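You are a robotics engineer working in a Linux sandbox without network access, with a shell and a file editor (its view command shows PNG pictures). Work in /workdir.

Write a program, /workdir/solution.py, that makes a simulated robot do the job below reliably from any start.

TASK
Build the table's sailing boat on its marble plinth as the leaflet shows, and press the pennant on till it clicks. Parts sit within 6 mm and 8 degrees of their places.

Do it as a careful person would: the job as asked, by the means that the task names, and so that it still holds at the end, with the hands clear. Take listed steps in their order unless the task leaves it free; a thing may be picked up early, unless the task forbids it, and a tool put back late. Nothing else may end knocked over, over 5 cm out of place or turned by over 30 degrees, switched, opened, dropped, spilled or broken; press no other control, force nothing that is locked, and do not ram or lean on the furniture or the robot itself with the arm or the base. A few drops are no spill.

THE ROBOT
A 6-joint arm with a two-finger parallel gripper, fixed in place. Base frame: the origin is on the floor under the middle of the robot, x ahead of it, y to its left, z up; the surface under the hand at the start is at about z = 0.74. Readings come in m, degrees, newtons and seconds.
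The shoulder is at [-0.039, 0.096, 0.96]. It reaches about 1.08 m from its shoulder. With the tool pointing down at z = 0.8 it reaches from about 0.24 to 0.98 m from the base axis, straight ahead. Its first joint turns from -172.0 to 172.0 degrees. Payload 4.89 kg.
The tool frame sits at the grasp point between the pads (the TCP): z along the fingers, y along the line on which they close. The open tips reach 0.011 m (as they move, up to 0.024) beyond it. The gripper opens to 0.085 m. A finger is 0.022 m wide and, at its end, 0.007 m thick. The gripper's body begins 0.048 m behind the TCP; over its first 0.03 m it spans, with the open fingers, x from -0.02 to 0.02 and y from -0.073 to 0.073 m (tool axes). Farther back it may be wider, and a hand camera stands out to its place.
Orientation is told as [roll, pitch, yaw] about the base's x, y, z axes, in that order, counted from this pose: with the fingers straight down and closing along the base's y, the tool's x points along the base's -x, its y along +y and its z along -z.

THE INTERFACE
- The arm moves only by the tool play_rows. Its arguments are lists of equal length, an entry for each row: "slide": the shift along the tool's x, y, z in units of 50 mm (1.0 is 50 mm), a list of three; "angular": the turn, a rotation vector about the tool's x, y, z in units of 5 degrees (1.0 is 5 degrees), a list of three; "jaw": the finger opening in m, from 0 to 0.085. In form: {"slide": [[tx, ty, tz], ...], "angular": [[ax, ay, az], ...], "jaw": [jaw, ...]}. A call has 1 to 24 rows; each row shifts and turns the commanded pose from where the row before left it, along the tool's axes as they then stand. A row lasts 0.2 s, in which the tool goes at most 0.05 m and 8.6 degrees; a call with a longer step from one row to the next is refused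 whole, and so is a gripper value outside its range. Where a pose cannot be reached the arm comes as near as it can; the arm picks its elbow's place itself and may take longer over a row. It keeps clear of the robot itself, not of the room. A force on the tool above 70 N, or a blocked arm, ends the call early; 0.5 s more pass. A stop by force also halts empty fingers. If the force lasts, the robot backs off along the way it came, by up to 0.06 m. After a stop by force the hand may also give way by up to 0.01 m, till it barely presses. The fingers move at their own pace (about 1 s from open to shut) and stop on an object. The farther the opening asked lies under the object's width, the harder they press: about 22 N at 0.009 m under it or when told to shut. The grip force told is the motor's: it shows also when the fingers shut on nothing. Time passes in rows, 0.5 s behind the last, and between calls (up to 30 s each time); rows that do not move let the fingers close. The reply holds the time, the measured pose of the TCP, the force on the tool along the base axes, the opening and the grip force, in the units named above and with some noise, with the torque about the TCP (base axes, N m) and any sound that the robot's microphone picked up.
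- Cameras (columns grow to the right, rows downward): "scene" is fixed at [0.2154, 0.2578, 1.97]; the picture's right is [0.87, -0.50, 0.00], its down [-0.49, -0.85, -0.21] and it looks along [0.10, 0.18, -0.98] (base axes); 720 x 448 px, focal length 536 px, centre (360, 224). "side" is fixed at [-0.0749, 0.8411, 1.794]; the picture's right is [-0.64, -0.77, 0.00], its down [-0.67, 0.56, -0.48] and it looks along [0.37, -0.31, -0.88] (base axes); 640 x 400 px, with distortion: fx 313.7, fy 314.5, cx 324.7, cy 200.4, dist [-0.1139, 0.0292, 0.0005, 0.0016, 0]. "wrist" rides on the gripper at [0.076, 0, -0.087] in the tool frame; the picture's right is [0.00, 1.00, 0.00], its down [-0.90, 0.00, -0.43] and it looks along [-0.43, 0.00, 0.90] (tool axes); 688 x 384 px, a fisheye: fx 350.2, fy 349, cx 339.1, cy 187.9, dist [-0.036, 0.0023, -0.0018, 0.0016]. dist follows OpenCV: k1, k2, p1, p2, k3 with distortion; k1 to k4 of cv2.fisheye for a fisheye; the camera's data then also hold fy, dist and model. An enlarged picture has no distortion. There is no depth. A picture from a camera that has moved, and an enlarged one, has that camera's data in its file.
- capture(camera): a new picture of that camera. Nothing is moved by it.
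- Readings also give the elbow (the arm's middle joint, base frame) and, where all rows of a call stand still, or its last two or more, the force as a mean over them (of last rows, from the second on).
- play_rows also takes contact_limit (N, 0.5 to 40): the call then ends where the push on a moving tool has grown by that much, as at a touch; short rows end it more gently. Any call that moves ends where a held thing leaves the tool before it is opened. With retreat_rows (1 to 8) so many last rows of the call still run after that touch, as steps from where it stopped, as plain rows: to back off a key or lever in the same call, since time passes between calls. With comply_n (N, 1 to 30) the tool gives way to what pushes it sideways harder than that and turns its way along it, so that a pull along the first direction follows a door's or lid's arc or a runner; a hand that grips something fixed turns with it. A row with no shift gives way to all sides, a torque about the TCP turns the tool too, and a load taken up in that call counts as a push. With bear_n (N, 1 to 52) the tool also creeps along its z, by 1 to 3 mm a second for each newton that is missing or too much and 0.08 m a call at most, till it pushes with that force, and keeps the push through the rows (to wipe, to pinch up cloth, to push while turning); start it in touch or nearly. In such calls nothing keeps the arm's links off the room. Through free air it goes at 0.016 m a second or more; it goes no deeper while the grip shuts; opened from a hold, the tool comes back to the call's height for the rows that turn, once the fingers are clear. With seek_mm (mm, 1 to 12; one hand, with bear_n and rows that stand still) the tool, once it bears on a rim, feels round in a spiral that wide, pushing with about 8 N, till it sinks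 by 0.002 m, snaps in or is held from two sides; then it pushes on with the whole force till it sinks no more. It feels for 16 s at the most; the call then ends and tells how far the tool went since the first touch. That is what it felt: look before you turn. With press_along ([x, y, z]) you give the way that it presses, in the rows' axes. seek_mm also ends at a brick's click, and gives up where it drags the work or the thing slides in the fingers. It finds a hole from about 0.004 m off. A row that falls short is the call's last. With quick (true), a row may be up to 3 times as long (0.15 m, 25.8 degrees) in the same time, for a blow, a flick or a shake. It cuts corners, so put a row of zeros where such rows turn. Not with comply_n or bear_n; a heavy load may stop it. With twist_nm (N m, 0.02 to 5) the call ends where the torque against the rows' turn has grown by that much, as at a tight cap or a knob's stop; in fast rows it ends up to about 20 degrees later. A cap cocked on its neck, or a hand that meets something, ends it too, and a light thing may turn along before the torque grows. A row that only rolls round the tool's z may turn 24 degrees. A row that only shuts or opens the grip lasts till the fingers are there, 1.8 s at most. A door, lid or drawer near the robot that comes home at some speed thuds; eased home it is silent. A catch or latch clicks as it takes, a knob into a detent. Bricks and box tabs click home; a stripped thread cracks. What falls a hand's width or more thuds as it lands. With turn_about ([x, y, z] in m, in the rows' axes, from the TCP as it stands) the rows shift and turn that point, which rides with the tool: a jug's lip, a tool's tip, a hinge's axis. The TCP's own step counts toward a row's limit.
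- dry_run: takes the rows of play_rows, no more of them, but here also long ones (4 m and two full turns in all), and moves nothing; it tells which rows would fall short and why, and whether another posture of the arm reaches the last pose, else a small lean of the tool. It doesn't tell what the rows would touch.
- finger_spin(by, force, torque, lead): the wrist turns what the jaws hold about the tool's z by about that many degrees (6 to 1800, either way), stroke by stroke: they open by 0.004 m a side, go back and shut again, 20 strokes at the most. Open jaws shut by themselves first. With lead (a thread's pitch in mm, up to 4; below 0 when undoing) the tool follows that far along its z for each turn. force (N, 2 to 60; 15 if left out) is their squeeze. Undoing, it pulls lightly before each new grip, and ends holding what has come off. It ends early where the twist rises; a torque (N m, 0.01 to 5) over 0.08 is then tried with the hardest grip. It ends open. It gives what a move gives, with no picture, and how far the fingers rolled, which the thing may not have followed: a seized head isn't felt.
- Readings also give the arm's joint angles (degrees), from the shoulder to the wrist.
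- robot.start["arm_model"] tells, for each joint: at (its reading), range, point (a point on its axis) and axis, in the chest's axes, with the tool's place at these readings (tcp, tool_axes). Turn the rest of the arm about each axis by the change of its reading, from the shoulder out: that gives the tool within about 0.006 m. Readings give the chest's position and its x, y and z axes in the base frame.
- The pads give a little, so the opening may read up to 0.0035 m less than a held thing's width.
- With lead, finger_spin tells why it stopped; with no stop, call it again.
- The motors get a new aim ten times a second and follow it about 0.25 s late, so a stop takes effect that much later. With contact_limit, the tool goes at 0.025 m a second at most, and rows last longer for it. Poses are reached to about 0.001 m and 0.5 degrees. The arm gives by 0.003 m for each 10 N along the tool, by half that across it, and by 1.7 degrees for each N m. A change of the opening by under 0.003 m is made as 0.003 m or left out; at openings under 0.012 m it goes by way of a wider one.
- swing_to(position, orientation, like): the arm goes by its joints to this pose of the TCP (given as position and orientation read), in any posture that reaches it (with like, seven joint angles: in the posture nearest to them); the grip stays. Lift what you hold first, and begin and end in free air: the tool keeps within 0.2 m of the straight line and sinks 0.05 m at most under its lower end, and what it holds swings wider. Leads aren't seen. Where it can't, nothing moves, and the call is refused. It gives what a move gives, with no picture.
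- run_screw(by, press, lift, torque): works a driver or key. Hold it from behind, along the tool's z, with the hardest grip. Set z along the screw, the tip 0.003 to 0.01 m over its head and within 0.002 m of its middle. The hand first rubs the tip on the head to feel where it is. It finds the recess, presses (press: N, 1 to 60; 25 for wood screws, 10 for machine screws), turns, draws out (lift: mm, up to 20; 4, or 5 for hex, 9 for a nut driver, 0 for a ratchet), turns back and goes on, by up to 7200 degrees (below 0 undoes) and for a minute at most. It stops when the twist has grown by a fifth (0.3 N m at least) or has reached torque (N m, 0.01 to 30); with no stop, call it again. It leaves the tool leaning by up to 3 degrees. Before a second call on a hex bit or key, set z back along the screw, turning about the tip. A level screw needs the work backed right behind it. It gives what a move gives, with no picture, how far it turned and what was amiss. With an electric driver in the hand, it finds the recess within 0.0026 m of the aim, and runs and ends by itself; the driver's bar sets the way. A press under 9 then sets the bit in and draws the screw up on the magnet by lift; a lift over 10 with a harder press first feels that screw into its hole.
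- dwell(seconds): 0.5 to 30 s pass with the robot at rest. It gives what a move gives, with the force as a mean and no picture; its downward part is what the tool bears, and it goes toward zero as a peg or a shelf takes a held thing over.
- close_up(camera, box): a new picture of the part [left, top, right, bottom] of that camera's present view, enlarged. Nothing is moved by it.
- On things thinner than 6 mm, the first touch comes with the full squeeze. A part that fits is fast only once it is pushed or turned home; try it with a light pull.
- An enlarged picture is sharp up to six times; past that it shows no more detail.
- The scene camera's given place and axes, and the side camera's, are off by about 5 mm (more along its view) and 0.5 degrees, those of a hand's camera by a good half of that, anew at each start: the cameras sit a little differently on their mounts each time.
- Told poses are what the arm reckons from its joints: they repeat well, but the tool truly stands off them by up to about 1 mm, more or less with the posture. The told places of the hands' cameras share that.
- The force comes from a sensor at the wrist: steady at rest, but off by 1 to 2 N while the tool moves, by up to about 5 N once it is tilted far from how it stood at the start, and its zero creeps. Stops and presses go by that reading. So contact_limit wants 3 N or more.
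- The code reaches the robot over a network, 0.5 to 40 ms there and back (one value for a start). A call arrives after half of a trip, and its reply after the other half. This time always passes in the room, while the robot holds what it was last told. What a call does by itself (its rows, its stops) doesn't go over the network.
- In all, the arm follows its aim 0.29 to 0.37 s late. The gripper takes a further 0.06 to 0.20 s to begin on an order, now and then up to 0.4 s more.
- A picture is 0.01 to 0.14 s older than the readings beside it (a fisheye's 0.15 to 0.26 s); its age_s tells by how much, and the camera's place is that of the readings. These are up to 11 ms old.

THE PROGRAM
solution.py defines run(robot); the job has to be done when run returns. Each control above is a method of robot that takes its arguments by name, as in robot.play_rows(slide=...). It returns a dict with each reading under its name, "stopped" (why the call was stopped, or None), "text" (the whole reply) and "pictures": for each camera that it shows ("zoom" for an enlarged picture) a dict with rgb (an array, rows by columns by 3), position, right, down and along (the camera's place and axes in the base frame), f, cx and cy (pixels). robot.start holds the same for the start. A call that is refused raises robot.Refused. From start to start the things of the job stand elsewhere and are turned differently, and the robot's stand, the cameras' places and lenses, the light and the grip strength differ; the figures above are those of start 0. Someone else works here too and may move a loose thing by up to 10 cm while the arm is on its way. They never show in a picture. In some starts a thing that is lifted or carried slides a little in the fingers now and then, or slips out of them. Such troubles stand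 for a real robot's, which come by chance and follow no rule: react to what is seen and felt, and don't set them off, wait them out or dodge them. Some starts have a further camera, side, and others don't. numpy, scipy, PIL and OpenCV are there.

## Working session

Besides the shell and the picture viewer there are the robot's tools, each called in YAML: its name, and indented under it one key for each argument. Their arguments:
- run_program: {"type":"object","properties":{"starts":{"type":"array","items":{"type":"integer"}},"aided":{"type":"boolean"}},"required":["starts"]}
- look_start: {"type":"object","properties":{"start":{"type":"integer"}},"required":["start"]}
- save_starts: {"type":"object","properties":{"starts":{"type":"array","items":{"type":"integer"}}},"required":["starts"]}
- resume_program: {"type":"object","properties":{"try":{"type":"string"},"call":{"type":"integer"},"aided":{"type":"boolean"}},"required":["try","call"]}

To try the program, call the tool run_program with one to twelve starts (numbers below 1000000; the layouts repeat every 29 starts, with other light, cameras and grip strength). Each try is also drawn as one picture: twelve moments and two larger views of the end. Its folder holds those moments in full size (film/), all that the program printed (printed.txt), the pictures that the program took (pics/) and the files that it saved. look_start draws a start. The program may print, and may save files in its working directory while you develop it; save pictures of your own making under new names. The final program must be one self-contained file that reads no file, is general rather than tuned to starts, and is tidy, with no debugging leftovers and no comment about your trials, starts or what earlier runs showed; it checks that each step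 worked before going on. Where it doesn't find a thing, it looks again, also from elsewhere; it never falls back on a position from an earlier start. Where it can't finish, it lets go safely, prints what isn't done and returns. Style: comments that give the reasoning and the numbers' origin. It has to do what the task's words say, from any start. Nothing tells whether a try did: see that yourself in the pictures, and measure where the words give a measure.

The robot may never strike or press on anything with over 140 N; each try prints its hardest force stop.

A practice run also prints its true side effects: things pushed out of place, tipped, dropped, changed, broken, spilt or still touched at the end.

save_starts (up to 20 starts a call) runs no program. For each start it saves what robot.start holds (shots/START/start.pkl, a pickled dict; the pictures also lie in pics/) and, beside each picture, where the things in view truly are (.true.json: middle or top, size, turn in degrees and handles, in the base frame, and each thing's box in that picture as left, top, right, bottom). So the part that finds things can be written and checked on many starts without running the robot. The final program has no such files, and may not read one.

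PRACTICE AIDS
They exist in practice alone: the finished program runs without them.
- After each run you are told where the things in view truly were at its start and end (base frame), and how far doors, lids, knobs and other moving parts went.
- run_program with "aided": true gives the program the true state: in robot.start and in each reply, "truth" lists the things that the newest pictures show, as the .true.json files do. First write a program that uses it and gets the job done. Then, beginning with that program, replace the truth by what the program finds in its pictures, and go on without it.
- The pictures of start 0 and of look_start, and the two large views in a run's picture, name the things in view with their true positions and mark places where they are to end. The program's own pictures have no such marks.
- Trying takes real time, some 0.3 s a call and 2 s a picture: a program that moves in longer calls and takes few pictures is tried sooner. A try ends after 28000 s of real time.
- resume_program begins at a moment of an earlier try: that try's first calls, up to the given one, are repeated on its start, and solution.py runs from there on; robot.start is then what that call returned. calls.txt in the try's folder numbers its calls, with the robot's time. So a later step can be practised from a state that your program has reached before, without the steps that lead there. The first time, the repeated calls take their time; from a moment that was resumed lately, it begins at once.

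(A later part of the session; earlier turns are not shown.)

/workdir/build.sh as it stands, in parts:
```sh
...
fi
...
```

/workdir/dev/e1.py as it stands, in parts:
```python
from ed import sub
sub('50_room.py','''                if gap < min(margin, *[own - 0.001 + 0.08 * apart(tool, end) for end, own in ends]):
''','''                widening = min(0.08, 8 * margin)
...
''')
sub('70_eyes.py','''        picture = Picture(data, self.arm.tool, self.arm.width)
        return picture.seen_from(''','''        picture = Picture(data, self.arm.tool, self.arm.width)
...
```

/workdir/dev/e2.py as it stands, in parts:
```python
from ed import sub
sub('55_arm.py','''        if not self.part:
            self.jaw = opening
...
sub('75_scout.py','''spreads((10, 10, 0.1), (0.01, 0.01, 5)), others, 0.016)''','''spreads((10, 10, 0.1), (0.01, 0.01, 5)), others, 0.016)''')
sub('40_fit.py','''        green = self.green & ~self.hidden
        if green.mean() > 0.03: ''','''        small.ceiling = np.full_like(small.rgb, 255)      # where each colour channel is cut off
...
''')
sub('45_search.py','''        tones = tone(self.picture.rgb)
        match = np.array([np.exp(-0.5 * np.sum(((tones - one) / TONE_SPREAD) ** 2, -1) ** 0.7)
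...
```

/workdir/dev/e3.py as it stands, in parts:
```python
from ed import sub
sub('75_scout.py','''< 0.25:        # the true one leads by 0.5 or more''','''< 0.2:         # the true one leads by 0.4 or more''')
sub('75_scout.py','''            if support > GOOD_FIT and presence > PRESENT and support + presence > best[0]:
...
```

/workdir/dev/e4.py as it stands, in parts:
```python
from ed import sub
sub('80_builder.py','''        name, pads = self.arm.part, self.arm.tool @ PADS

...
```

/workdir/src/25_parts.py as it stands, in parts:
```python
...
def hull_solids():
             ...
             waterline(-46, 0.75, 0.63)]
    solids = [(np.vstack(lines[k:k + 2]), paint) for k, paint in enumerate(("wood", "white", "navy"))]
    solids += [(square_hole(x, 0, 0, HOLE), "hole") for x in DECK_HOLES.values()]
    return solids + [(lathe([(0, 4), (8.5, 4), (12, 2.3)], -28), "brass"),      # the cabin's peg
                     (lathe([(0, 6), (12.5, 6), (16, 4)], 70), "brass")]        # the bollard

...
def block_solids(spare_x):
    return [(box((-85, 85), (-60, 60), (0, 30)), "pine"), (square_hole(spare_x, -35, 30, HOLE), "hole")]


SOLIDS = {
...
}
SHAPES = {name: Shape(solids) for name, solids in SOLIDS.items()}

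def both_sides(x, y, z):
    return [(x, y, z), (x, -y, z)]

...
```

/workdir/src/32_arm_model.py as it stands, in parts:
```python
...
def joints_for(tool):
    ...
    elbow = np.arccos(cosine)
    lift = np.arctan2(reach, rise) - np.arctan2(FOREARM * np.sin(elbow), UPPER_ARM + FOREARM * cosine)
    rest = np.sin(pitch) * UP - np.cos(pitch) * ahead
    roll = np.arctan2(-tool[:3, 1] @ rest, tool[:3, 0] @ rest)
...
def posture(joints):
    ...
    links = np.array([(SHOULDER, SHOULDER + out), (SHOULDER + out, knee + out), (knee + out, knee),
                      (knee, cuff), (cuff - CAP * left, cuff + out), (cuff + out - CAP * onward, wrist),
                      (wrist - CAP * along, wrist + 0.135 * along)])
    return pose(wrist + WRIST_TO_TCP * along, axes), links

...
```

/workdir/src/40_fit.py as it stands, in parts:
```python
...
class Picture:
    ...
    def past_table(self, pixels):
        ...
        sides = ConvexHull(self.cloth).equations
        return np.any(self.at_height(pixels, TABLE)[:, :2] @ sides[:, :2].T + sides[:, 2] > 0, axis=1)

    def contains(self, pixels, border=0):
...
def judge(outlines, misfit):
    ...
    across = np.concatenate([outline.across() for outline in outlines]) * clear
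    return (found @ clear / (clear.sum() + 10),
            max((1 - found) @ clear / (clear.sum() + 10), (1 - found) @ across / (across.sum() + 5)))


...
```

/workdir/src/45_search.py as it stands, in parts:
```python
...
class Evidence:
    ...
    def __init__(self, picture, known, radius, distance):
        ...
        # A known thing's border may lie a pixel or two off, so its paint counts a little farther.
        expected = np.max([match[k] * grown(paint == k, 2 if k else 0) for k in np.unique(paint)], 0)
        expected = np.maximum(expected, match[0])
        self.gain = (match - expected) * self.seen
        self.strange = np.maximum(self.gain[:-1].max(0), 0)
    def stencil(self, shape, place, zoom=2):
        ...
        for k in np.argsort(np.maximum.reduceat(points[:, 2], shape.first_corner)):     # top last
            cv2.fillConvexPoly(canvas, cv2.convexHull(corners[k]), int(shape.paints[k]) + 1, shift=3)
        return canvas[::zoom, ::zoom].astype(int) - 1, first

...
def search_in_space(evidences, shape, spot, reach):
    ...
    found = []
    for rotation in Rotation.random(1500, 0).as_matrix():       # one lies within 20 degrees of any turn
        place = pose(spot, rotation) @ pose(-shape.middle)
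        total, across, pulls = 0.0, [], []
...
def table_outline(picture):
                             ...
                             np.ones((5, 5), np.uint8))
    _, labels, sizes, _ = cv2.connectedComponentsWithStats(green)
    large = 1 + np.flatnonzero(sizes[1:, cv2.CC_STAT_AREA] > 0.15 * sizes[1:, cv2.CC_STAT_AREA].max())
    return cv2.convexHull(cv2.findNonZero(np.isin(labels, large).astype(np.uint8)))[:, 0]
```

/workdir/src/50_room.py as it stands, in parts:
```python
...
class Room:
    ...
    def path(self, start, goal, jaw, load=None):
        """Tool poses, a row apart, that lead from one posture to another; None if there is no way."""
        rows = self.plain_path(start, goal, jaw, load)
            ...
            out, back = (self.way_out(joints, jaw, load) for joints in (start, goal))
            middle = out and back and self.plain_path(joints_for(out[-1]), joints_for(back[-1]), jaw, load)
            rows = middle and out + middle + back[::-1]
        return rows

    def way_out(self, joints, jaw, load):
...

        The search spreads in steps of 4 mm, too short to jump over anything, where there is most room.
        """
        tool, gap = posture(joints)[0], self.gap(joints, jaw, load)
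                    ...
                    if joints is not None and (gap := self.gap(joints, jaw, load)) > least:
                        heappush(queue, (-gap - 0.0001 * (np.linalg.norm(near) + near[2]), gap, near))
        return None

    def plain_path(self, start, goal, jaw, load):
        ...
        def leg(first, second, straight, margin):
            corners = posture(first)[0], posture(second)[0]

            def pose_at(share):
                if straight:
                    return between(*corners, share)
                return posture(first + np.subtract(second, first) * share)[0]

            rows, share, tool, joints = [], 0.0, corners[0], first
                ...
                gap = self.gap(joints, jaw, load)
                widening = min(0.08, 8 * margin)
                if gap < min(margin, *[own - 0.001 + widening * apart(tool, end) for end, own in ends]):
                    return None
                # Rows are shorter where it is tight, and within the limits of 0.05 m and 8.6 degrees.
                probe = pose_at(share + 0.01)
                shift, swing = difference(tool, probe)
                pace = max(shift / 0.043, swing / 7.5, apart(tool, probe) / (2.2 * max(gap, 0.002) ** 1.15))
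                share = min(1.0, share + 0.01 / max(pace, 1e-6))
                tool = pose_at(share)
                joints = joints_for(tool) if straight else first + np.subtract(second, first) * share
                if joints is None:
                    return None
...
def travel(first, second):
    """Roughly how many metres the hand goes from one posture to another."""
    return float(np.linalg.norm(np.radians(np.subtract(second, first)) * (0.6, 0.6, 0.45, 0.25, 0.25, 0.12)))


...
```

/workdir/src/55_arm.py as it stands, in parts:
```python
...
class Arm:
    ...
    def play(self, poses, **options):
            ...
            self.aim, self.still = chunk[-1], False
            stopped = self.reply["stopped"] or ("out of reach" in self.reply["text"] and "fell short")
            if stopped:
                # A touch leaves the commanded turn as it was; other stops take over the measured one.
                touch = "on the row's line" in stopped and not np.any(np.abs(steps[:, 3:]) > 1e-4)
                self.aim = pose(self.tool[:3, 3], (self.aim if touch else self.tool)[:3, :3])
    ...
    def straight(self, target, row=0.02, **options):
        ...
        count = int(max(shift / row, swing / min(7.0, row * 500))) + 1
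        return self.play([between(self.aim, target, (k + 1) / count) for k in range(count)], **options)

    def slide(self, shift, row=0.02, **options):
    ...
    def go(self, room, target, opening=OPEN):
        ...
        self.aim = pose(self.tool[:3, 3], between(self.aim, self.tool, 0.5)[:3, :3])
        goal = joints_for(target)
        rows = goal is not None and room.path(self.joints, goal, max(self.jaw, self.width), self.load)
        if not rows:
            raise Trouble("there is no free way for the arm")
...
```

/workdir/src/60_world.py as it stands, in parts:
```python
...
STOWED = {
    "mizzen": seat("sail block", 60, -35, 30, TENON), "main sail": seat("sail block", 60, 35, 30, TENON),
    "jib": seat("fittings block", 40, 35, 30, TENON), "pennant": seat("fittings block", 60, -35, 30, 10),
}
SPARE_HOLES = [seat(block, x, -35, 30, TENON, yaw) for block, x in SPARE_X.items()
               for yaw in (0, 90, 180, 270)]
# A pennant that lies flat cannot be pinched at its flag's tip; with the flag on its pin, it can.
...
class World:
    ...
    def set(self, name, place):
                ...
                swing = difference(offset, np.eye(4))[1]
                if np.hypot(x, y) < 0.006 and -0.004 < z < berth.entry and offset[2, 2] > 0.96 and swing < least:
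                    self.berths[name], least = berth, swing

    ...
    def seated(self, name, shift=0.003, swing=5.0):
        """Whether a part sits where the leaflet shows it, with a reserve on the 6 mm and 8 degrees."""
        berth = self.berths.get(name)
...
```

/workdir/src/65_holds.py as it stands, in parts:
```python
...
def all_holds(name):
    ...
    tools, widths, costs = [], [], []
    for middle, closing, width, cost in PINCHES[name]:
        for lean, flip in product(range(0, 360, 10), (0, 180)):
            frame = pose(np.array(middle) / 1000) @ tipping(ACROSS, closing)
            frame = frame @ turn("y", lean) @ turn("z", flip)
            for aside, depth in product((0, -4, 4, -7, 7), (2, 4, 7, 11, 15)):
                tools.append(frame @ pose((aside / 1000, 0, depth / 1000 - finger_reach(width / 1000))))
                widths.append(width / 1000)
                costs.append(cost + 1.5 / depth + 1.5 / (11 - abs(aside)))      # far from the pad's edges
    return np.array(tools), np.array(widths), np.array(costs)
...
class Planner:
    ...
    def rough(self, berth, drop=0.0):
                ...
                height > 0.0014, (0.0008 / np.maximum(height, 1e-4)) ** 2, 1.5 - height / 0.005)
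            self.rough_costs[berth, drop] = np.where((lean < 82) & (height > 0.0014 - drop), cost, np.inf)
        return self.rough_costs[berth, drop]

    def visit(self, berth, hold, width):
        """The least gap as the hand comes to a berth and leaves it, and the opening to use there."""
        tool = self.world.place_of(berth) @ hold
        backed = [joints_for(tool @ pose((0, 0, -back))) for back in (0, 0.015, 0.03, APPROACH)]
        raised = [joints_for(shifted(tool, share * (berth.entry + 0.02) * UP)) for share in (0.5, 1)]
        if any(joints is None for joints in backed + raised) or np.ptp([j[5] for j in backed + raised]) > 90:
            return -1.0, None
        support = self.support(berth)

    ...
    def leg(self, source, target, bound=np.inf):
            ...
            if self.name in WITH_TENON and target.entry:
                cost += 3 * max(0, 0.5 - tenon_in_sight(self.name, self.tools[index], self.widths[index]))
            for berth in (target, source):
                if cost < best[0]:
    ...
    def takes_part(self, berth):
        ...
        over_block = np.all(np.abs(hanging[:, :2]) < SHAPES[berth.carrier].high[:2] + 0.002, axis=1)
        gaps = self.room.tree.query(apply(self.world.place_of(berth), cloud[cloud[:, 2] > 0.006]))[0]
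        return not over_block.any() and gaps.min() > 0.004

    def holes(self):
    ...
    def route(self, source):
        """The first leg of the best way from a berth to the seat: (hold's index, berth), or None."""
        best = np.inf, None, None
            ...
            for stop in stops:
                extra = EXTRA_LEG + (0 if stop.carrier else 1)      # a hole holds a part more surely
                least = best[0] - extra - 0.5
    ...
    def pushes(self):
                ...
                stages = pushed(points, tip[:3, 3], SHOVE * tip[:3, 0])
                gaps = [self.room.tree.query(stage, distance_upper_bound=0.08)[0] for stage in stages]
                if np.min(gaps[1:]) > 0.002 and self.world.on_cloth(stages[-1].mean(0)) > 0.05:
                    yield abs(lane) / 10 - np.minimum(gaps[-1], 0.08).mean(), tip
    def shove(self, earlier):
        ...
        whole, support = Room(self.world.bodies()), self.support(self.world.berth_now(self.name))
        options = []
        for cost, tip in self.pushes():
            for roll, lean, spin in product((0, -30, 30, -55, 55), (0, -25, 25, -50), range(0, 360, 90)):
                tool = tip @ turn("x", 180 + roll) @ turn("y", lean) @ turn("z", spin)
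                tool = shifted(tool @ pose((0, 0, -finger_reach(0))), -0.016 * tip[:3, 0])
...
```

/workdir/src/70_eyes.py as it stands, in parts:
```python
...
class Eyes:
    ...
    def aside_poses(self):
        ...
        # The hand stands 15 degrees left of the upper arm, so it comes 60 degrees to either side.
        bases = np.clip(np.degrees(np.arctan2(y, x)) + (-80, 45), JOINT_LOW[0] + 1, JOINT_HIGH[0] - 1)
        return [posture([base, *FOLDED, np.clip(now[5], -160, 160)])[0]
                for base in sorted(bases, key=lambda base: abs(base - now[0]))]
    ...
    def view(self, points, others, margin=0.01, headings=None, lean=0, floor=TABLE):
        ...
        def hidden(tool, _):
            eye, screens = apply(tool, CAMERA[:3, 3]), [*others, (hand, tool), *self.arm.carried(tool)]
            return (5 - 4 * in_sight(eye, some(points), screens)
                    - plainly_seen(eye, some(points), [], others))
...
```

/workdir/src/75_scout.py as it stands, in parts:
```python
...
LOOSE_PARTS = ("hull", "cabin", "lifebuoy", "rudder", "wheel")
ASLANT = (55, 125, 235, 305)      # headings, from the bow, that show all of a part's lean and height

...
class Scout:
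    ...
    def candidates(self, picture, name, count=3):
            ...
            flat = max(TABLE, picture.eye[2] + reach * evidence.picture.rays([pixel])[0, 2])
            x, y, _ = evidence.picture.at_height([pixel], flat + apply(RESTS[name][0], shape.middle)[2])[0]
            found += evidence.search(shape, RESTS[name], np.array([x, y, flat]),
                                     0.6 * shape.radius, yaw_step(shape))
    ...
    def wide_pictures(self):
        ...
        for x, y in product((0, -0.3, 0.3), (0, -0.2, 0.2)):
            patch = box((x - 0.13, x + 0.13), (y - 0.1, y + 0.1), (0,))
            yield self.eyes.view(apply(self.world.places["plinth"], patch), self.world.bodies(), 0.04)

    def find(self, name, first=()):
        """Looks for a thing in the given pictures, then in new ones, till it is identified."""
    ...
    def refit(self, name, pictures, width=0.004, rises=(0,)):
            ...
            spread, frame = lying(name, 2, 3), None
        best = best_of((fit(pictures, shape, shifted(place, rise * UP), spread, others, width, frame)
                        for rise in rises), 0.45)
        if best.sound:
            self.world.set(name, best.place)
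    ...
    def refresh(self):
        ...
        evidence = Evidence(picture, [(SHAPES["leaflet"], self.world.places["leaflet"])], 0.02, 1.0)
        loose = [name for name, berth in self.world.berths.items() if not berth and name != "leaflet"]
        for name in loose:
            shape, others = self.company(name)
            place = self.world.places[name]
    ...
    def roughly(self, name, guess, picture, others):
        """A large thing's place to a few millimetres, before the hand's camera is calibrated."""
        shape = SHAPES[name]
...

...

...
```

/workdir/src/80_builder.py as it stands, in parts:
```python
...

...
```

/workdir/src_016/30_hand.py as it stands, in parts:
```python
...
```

```bash
cd /workdir/dev; cp -r ../src /tmp/src_before_wrap; cat > /tmp/e.py <<'EOF'
from ed import sub
sub('25_parts.py','''    solids = [(np.vstack(lines[k:k + 2]), paint) for k, paint in enumerate(("wood", "white", "navy"))]
''','''    solids = [(np.vstack(lines[k:k + 2]), paint)
              for k, paint in enumerate(("wood", "white", "navy"))]
''')
sub('25_parts.py','''    return [(box((-85, 85), (-60, 60), (0, 30)), "pine"), (square_hole(spare_x, -35, 30, HOLE), "hole")]
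''','''    return [(box((-85, 85), (-60, 60), (0, 30)), "pine"),
            (square_hole(spare_x, -35, 30, HOLE), "hole")]
''')
sub('25_parts.py','''SHAPES = {name: Shape(solids) for name, solids in SOLIDS.items()}

def both''','''SHAPES = {name: Shape(solids) for name, solids in SOLIDS.items()}


def both''')
sub('30_hand.py','''    for side in (-1, 1):
        flip = (1, side, 1)
        solids.append(box((-12.5, 12.5), (half - 0.5, half + 9), (tip - 40, tip + 1.5)) * flip)
        solids.append(np.vstack([box((-15, 15), (half + 4, half + 14), (tip - 20,)),
                                 box((-16, 16), (half - 2, half + 32), (tip - 58, tip - 40))]) * flip)
        solids.append(np.vstack([box((-21, 21), (half - 2, half + 14), (tip - 46, tip - 34)),
                                 box((-21, 21), (4, 22), (-85, -70))]) * flip)
        solids.append(np.vstack([box((-15, 15), (half + 15, half + 33), (tip - 58, tip - 42)),
                                 box((-15, 15), (30, 70), (-100, -80))]) * flip)
''','''    finger = [box((-12.5, 12.5), (half - 0.5, half + 9), (tip - 40, tip + 1.5)),
              np.vstack([box((-15, 15), (half + 4, half + 14), (tip - 20,)),
                         box((-16, 16), (half - 2, half + 32), (tip - 58, tip - 40))]),
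              np.vstack([box((-21, 21), (half - 2, half + 14), (tip - 46, tip - 34)),
                         box((-21, 21), (4, 22), (-85, -70))]),
              np.vstack([box((-15, 15), (half + 15, half + 33), (tip - 58, tip - 42)),
                         box((-15, 15), (30, 70), (-100, -80))])]
    solids += [points * (1, side, 1) for side in (-1, 1) for points in finger]
''')
sub('30_hand.py','''def finger_reach(jaw):''','''# --------------------------------------------------------------------------- the hand and the arm

def finger_reach(jaw):''')
sub('32_arm_model.py','''    lift = np.arctan2(reach, rise) - np.arctan2(FOREARM * np.sin(elbow), UPPER_ARM + FOREARM * cosine)
''','''    lift = np.arctan2(reach, rise) - np.arctan2(np.sin(elbow), UPPER_ARM / FOREARM + cosine)
''')
sub('32_arm_model.py','''                      (knee, cuff), (cuff - CAP * left, cuff + out), (cuff + out - CAP * onward, wrist),
''','''                      (knee, cuff), (cuff - CAP * left, cuff + out),
                      (cuff + out - CAP * onward, wrist),
''')
sub('40_fit.py','''        return np.any(self.at_height(pixels, TABLE)[:, :2] @ sides[:, :2].T + sides[:, 2] > 0, axis=1)
''','''        spots = self.at_height(pixels, TABLE)[:, :2]
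        return np.any(spots @ sides[:, :2].T + sides[:, 2] > 0, axis=1)
''')
sub('40_fit.py','''    return (found @ clear / (clear.sum() + 10),
            max((1 - found) @ clear / (clear.sum() + 10), (1 - found) @ across / (across.sum() + 5)))
''','''    count = clear.sum() + 10
    return (found @ clear / count,
            max((1 - found) @ clear / count, (1 - found) @ across / (across.sum() + 5)))
''')
sub('45_search.py','''        expected = np.max([match[k] * grown(paint == k, 2 if k else 0) for k in np.unique(paint)], 0)
        expected = np.maximum(expected, match[0])
''','''        expected = np.max([match[0], *[match[k] * grown(paint == k, 2) for k in np.unique(paint)]], 0)
''')
sub('45_search.py','''        expected = np.max([match[0], *[match[k] * grown(paint == k, 2) for k in np.unique(paint)]], 0)
''','''        expected = [match[k] * grown(paint == k, 2) for k in np.unique(paint)]
        expected = np.max([match[PAINT["table"]], *expected], 0)
''')
sub('45_search.py','''            cv2.fillConvexPoly(canvas, cv2.convexHull(corners[k]), int(shape.paints[k]) + 1, shift=3)
''','''            outline = cv2.convexHull(corners[k])
            cv2.fillConvexPoly(canvas, outline, int(shape.paints[k]) + 1, shift=3)
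''')
sub('45_search.py','''    for rotation in Rotation.random(1500, 0).as_matrix():       # one lies within 20 degrees of any turn
''','''    for rotation in Rotation.random(1500, 0).as_matrix():       # one within 20 degrees of any turn
''')
sub('45_search.py','''    _, labels, sizes, _ = cv2.connectedComponentsWithStats(green)
    large = 1 + np.flatnonzero(sizes[1:, cv2.CC_STAT_AREA] > 0.15 * sizes[1:, cv2.CC_STAT_AREA].max())
''','''    _, labels, sizes, _ = cv2.connectedComponentsWithStats(green)
    areas = sizes[1:, cv2.CC_STAT_AREA]
    large = 1 + np.flatnonzero(areas > 0.15 * areas.max())       # the arm may cut the cloth in two
''')
sub('50_room.py','''"""Tool poses, a row apart, that lead from one posture to another; None if there is no way."""''','''"""Tool poses, a row apart, that lead from one posture to another; or None."""''')
sub('50_room.py','''            middle = out and back and self.plain_path(joints_for(out[-1]), joints_for(back[-1]), jaw, load)
            rows = middle and out + middle + back[::-1]
''','''            if out and back:
                middle = self.plain_path(joints_for(out[-1]), joints_for(back[-1]), jaw, load)
                rows = middle and out + middle + back[::-1]
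''')
sub('50_room.py','''        The search spreads in steps of 4 mm, too short to jump over anything, where there is most room.
''','''        The search spreads where there is most room, in steps too short to jump over anything.
''')
sub('50_room.py','''                        heappush(queue, (-gap - 0.0001 * (np.linalg.norm(near) + near[2]), gap, near))
''','''                        onward = np.linalg.norm(near) + near[2]       # outward and upward first
                        heappush(queue, (-gap - 0.0001 * onward, gap, near))
''')
sub('50_room.py','''                widening = min(0.08, 8 * margin)
                if gap < min(margin, *[own - 0.001 + widening * apart(tool, end) for end, own in ends]):
                    return None
                # Rows are shorter where it is tight, and within the limits of 0.05 m and 8.6 degrees.
                probe = pose_at(share + 0.01)
                shift, swing = difference(tool, probe)
                pace = max(shift / 0.043, swing / 7.5, apart(tool, probe) / (2.2 * max(gap, 0.002) ** 1.15))
                share = min(1.0, share + 0.01 / max(pace, 1e-6))
                tool = pose_at(share)
                joints = joints_for(tool) if straight else first + np.subtract(second, first) * share
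''','''                funnels = [own - 0.001 + min(0.08, 8 * margin) * apart(tool, end)
                           for end, own in ends]
                if gap < min(margin, *funnels):
                    return None
                # Rows are shorter where it is tight, and within their 0.05 m and 8.6 degrees.
                probe, stride = pose_at(share + 0.01), 2.2 * max(gap, 0.002) ** 1.15
                shift, swing = difference(tool, probe)
                pace = max(shift / 0.043, swing / 7.5, apart(tool, probe) / stride)
                share = min(1.0, share + 0.01 / max(pace, 1e-6))
                tool = pose_at(share)
                joints = joints_for(tool) if straight else first + change * share
''')
sub('50_room.py','''            corners = posture(first)[0], posture(second)[0]

            def pose_at(share):
                if straight:
                    return between(*corners, share)
                return posture(first + np.subtract(second, first) * share)[0]
''','''            corners, change = (posture(first)[0], posture(second)[0]), np.subtract(second, first)

            def pose_at(share):
                return between(*corners, share) if straight else posture(first + change * share)[0]
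''')
sub('50_room.py','''    return float(np.linalg.norm(np.radians(np.subtract(second, first)) * (0.6, 0.6, 0.45, 0.25, 0.25, 0.12)))
''','''    levers = 0.6, 0.6, 0.45, 0.25, 0.25, 0.12       # about how far the hand is from each joint
    return float(np.linalg.norm(np.radians(np.subtract(second, first)) * levers))
''')
sub('55_arm.py','''            stopped = self.reply["stopped"] or ("out of reach" in self.reply["text"] and "fell short")
            if stopped:
                # A touch leaves the commanded turn as it was; other stops take over the measured one.
''','''            fell_short = "out of reach" in self.reply["text"]
            if stopped := self.reply["stopped"] or (fell_short and "fell short"):
                # A touch leaves the commanded turn as it was; other stops take the measured one.
''')
sub('55_arm.py','''        return self.play([between(self.aim, target, (k + 1) / count) for k in range(count)], **options)
''','''        poses = [between(self.aim, target, (k + 1) / count) for k in range(count)]
        return self.play(poses, **options)
''')
sub('55_arm.py','''        goal = joints_for(target)
        rows = goal is not None and room.path(self.joints, goal, max(self.jaw, self.width), self.load)
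''','''        goal, jaw = joints_for(target), max(self.jaw, self.width)
        rows = goal is not None and room.path(self.joints, goal, jaw, self.load)
''')
sub('60_world.py','''    "mizzen": seat("sail block", 60, -35, 30, TENON), "main sail": seat("sail block", 60, 35, 30, TENON),
    "jib": seat("fittings block", 40, 35, 30, TENON), "pennant": seat("fittings block", 60, -35, 30, 10),
''','''    "mizzen": seat("sail block", 60, -35, 30, TENON),
    "main sail": seat("sail block", 60, 35, 30, TENON),
    "jib": seat("fittings block", 40, 35, 30, TENON),
    "pennant": seat("fittings block", 60, -35, 30, 10),
''')
sub('60_world.py','''                if np.hypot(x, y) < 0.006 and -0.004 < z < berth.entry and offset[2, 2] > 0.96 and swing < least:
''','''                entered = np.hypot(x, y) < 0.006 and -0.004 < z < berth.entry
                if entered and offset[2, 2] > 0.96 and swing < least:       # upright to 16 degrees
''')
sub('60_world.py','''"""Whether a part sits where the leaflet shows it, with a reserve on the 6 mm and 8 degrees."""''','''"""Whether a part sits as the leaflet shows, with a reserve on the 6 mm and 8 degrees."""''')
sub('65_holds.py','''    for middle, closing, width, cost in PINCHES[name]:
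        for lean, flip in product(range(0, 360, 10), (0, 180)):
''','''    for middle, closing, width, cost in PINCHES[name]:
        tip = finger_reach(width / 1000)
        for lean, flip in product(range(0, 360, 10), (0, 180)):
''')
sub('65_holds.py','''depth / 1000 - finger_reach(width / 1000))))''','''depth / 1000 - tip)))''')
sub('65_holds.py','''(11 - abs(aside)))      # far from the pad's edges''','''(11 - abs(aside)))     # off the pad's edges''')
sub('65_holds.py','''            self.rough_costs[berth, drop] = np.where((lean < 82) & (height > 0.0014 - drop), cost, np.inf)
''','''            possible = (lean < 82) & (height > 0.0014 - drop)
            self.rough_costs[berth, drop] = np.where(possible, cost, np.inf)
''')
sub('65_holds.py','''"""The least gap as the hand comes to a berth and leaves it, and the opening to use there."""''','''"""The least gap as the hand comes to a berth and leaves it, and the opening to use."""''')
sub('65_holds.py','''        raised = [joints_for(shifted(tool, share * (berth.entry + 0.02) * UP)) for share in (0.5, 1)]
        if any(joints is None for joints in backed + raised) or np.ptp([j[5] for j in backed + raised]) > 90:
            return -1.0, None
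''','''        raised = [joints_for(shifted(tool, k * (berth.entry + 0.02) * UP)) for k in (0.5, 1)]
        if any(joints is None for joints in backed + raised):
            return -1.0, None
        if np.ptp([joints[5] for joints in backed + raised]) > 90:      # the wrist would unwind
            return -1.0, None
''')
sub('65_holds.py','''                cost += 3 * max(0, 0.5 - tenon_in_sight(self.name, self.tools[index], self.widths[index]))
''','''                seen = tenon_in_sight(self.name, self.tools[index], self.widths[index])
                cost += 3 * max(0, 0.5 - seen)
''')
sub('65_holds.py','''        gaps = self.room.tree.query(apply(self.world.place_of(berth), cloud[cloud[:, 2] > 0.006]))[0]
        return not over_block.any() and gaps.min() > 0.004
''','''        standing = apply(self.world.place_of(berth), cloud[cloud[:, 2] > 0.006])
        return not over_block.any() and self.room.tree.query(standing)[0].min() > 0.004
''')
sub('65_holds.py','''"""The first leg of the best way from a berth to the seat: (hold's index, berth), or None."""''','''"""The first leg of the best way from a berth to the seat: (hold, berth), or None."""''')
sub('65_holds.py','''(0 if stop.carrier else 1)      # a hole holds a part more surely''','''(0 if stop.carrier else 1)      # a hole holds it more surely''')
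sub('65_holds.py','''                gaps = [self.room.tree.query(stage, distance_upper_bound=0.08)[0] for stage in stages]
''','''                gaps = self.room.tree.query(stages, distance_upper_bound=0.08)[0]
''')
sub('65_holds.py','''        options = []
        for cost, tip in self.pushes():
            for roll, lean, spin in product((0, -30, 30, -55, 55), (0, -25, 25, -50), range(0, 360, 90)):
''','''        attitudes = list(product((0, -30, 30, -55, 55), (0, -25, 25, -50), range(0, 360, 90)))
        options = []
        for cost, tip in self.pushes():
            for roll, lean, spin in attitudes:
''')
sub('70_eyes.py','''        bases = np.clip(np.degrees(np.arctan2(y, x)) + (-80, 45), JOINT_LOW[0] + 1, JOINT_HIGH[0] - 1)
''','''        bases = np.degrees(np.arctan2(y, x)) + (-80, 45)
        bases = np.clip(bases, JOINT_LOW[0] + 1, JOINT_HIGH[0] - 1)
''')
sub('70_eyes.py','''            eye, screens = apply(tool, CAMERA[:3, 3]), [*others, (hand, tool), *self.arm.carried(tool)]
''','''            eye = apply(tool, CAMERA[:3, 3])
            screens = [*others, (hand, tool), *self.arm.carried(tool)]
''')
sub('75_scout.py','''# headings, from the bow, that show all of a part's lean and height''','''# headings, from the bow, that show a part's lean both ways''')
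sub('75_scout.py','''            x, y, _ = evidence.picture.at_height([pixel], flat + apply(RESTS[name][0], shape.middle)[2])[0]
''','''            middle = flat + apply(RESTS[name][0], shape.middle)[2]
            x, y, _ = evidence.picture.at_height([pixel], middle)[0]
''')
sub('75_scout.py','''            patch = box((x - 0.13, x + 0.13), (y - 0.1, y + 0.1), (0,))
            yield self.eyes.view(apply(self.world.places["plinth"], patch), self.world.bodies(), 0.04)
''','''            patch = box((x - 0.13, x + 0.13), (y - 0.1, y + 0.1), (0,))
            points = apply(self.world.places["plinth"], patch)
            yield self.eyes.view(points, self.world.bodies(), 0.04)
''')
sub('75_scout.py','''        best = best_of((fit(pictures, shape, shifted(place, rise * UP), spread, others, width, frame)
                        for rise in rises), 0.45)
''','''        guesses = (shifted(place, rise * UP) for rise in rises)
        best = best_of((fit(pictures, shape, guess, spread, others, width, frame)
                        for guess in guesses), 0.45)
''')
sub('75_scout.py','''        loose = [name for name, berth in self.world.berths.items() if not berth and name != "leaflet"]
''','''        loose = [name for name, berth in self.world.berths.items()
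                 if not berth and name != "leaflet"]
''')
sub('75_scout.py','''        shape = SHAPES[name]
        evidence = Evidence(picture, others, shape.radius, np.linalg.norm(guess[:3, 3] - picture.eye))
        found = evidence.search(shape, RESTS[name], guess[:3, 3], 0.04, yaw_step(shape))
        return fit([picture], shape, leading(found, shape, 1)[0], lying(name, 8, 5), others, 0.012).place
''','''        shape, spot = SHAPES[name], guess[:3, 3]
        evidence = Evidence(picture, others, shape.radius, np.linalg.norm(spot - picture.eye))
        best = leading(evidence.search(shape, RESTS[name], spot, 0.04, yaw_step(shape)), shape, 1)
        return fit([picture], shape, best[0], lying(name, 8, 5), others, 0.012).place
''')
sub('75_scout.py','''        either = [fit(pictures, shape, plinth.place @ turn("z", yaw), spreads(0.2, 0.05), others, 0.001)
                  for yaw in (0, 180)]
''','''        either = [fit(pictures, shape, place, spreads(0.2, 0.05), others, 0.001)
                  for place in (plinth.place, plinth.place @ turn("z", 180))]
''')
sub('80_builder.py','''            pinch = turn("z", heading(hold @ turn("z", 90)) - heading(pinch @ turn("z", 90))) @ pinch
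''','''            roll = heading(hold @ turn("z", 90)) - heading(pinch @ turn("z", 90))
            pinch = turn("z", roll) @ pinch
''')
sub('80_builder.py','''        rolled = [best.place @ turn("z", side * roll) for roll in (3, 7, 13, 22, 35) for side in (-1, 1)]
''','''        rolled = [best.place @ turn("z", side * roll)
                  for roll in (3, 7, 13, 22, 35) for side in (-1, 1)]
''')
sub('80_builder.py','''        seen = fit([picture], SHAPES[carrier], place,
                   spreads(1.5, 0.7 if rocks else (0.05, 0.05, 0.2)),
                   [*world.bodies([carrier]), *arm.carried(arm.tool)], 0.005, place if rocks else None)
''','''        spread = spreads(1.5, 0.7 if rocks else (0.05, 0.05, 0.2))
        others = [*world.bodies([carrier]), *arm.carried(arm.tool)]
        seen = fit([picture], SHAPES[carrier], place, spread, others, 0.005,
                   place if rocks else None)
''')
sub('80_builder.py','''        slides = [pose((x, 0, z)) @ turn("y", swing) for swing in (0, -8, 8, -18, 18, -32, 32, -55, 55)
''','''        slides = [pose((x, 0, z)) @ turn("y", swing)
                  for swing in (0, -8, 8, -18, 18, -32, 32, -55, 55)
''')
sub('80_builder.py','''            arm.reach(shifted(seated, place[:3, :3] @ aside / 1000 + (berth.entry + 0.003) * axis), 0.004)
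''','''            above = place[:3, :3] @ aside / 1000 + (berth.entry + 0.003) * axis
            arm.reach(shifted(seated, above), 0.004)
''')
sub('80_builder.py','''"""Brings the held part to its berth, or to another if it has slid too far in the fingers."""''','''"""Brings the held part to its berth, or to another if it has slid far in the fingers."""''')
sub('80_builder.py','''            if self.take_aim(0.5 + 0.1 * attempt if attempt else 0.35) and self.lower(patterns.pop(0)):
''','''            most_doubt = 0.5 + 0.1 * attempt if attempt else 0.35
            if self.take_aim(most_doubt) and self.lower(patterns.pop(0)):
''')
sub('80_builder.py','''        arm.slide((TABLE + 0.002 - box_heights(arm.aim, arm.width).min()) * UP, 0.002, contact_limit=3.5)
''','''        clearance = box_heights(arm.aim, arm.width).min() - TABLE
        arm.slide((0.002 - clearance) * UP, 0.002, contact_limit=3.5)
''')
sub('80_builder.py','''        self.eyes.move([(0, above @ turn("z", yaw)) for yaw in range(0, 360, 30)], lambda *_: 0, 0.003)
''','''        options = [(0, above @ turn("z", yaw)) for yaw in range(0, 360, 30)]
        self.eyes.move(options, lambda *_: 0, 0.003)
''')
EOF
PYTHONPATH=.:$PYTHONPATH python /tmp/e.py; cd ..; awk 'length>100{print FILENAME":"FNR": "$0}' src/*.py; ./build.sh; for f in src/*.py; do echo -n "$f "; tail -c 3 $f | xxd -p; done; cat dev/ed.py; cd dev;  PYTHONPATH=.:$PYTHONPATH python /tmp/b.py 2>&1 | tail -2; timeout 300 python t13.py 3 3 mizzen jib 2>&1 | tail
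```

```text
src/00_head.py src/10_geometry.py src/20_shapes.py src/25_parts.py src/30_hand.py src/32_arm_model.py src/40_fit.py src/45_search.py src/50_room.py src/55_arm.py src/60_world.py src/65_holds.py src/70_eyes.py src/75_scout.py src/80_builder.py def sub(path, old, new):
    p='/workdir/src/'+path if not path.startswith(('dev/','/')) else path
    s=open(p).read()
    assert s.count(old)==1,(path,s.count(old),old[:60])
    open(p,'w').write(s.replace(old,new))
[0.285 0.599 0.886] 0.020216215719372228
[0.285 0.599 0.886] 0.020216215719372228
mizzen [-137.   72.] fittings block/w8 hull/w11 4s
mizzen [-11. -85.] fittings block/w8 hull/w11 3s
mizzen [-108.   89.] None/w8 sail block/w8 hull/w11 6s
jib [-172.  111.] fittings block/w8 hull/w8 1s
jib [-195.   -5.] None/w8 hull/w8 2s
jib [163.  77.] None/w8 fittings block/w8 hull/w8 2sbash: xxd: command not found
bash: xxd: command not found
bash: xxd: command not found
bash: xxd: command not found
bash: xxd: command not found
bash: xxd: command not found
bash: xxd: command not found
bash: xxd: command not found
bash: xxd: command not found
bash: xxd: command not found
bash: xxd: command not found
bash: xxd: command not found
bash: xxd: command not found
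bash: xxd: command not found
bash: xxd: command not found
```

```bash
cd /workdir; ./build.sh dev
```

```text
(no output)
```

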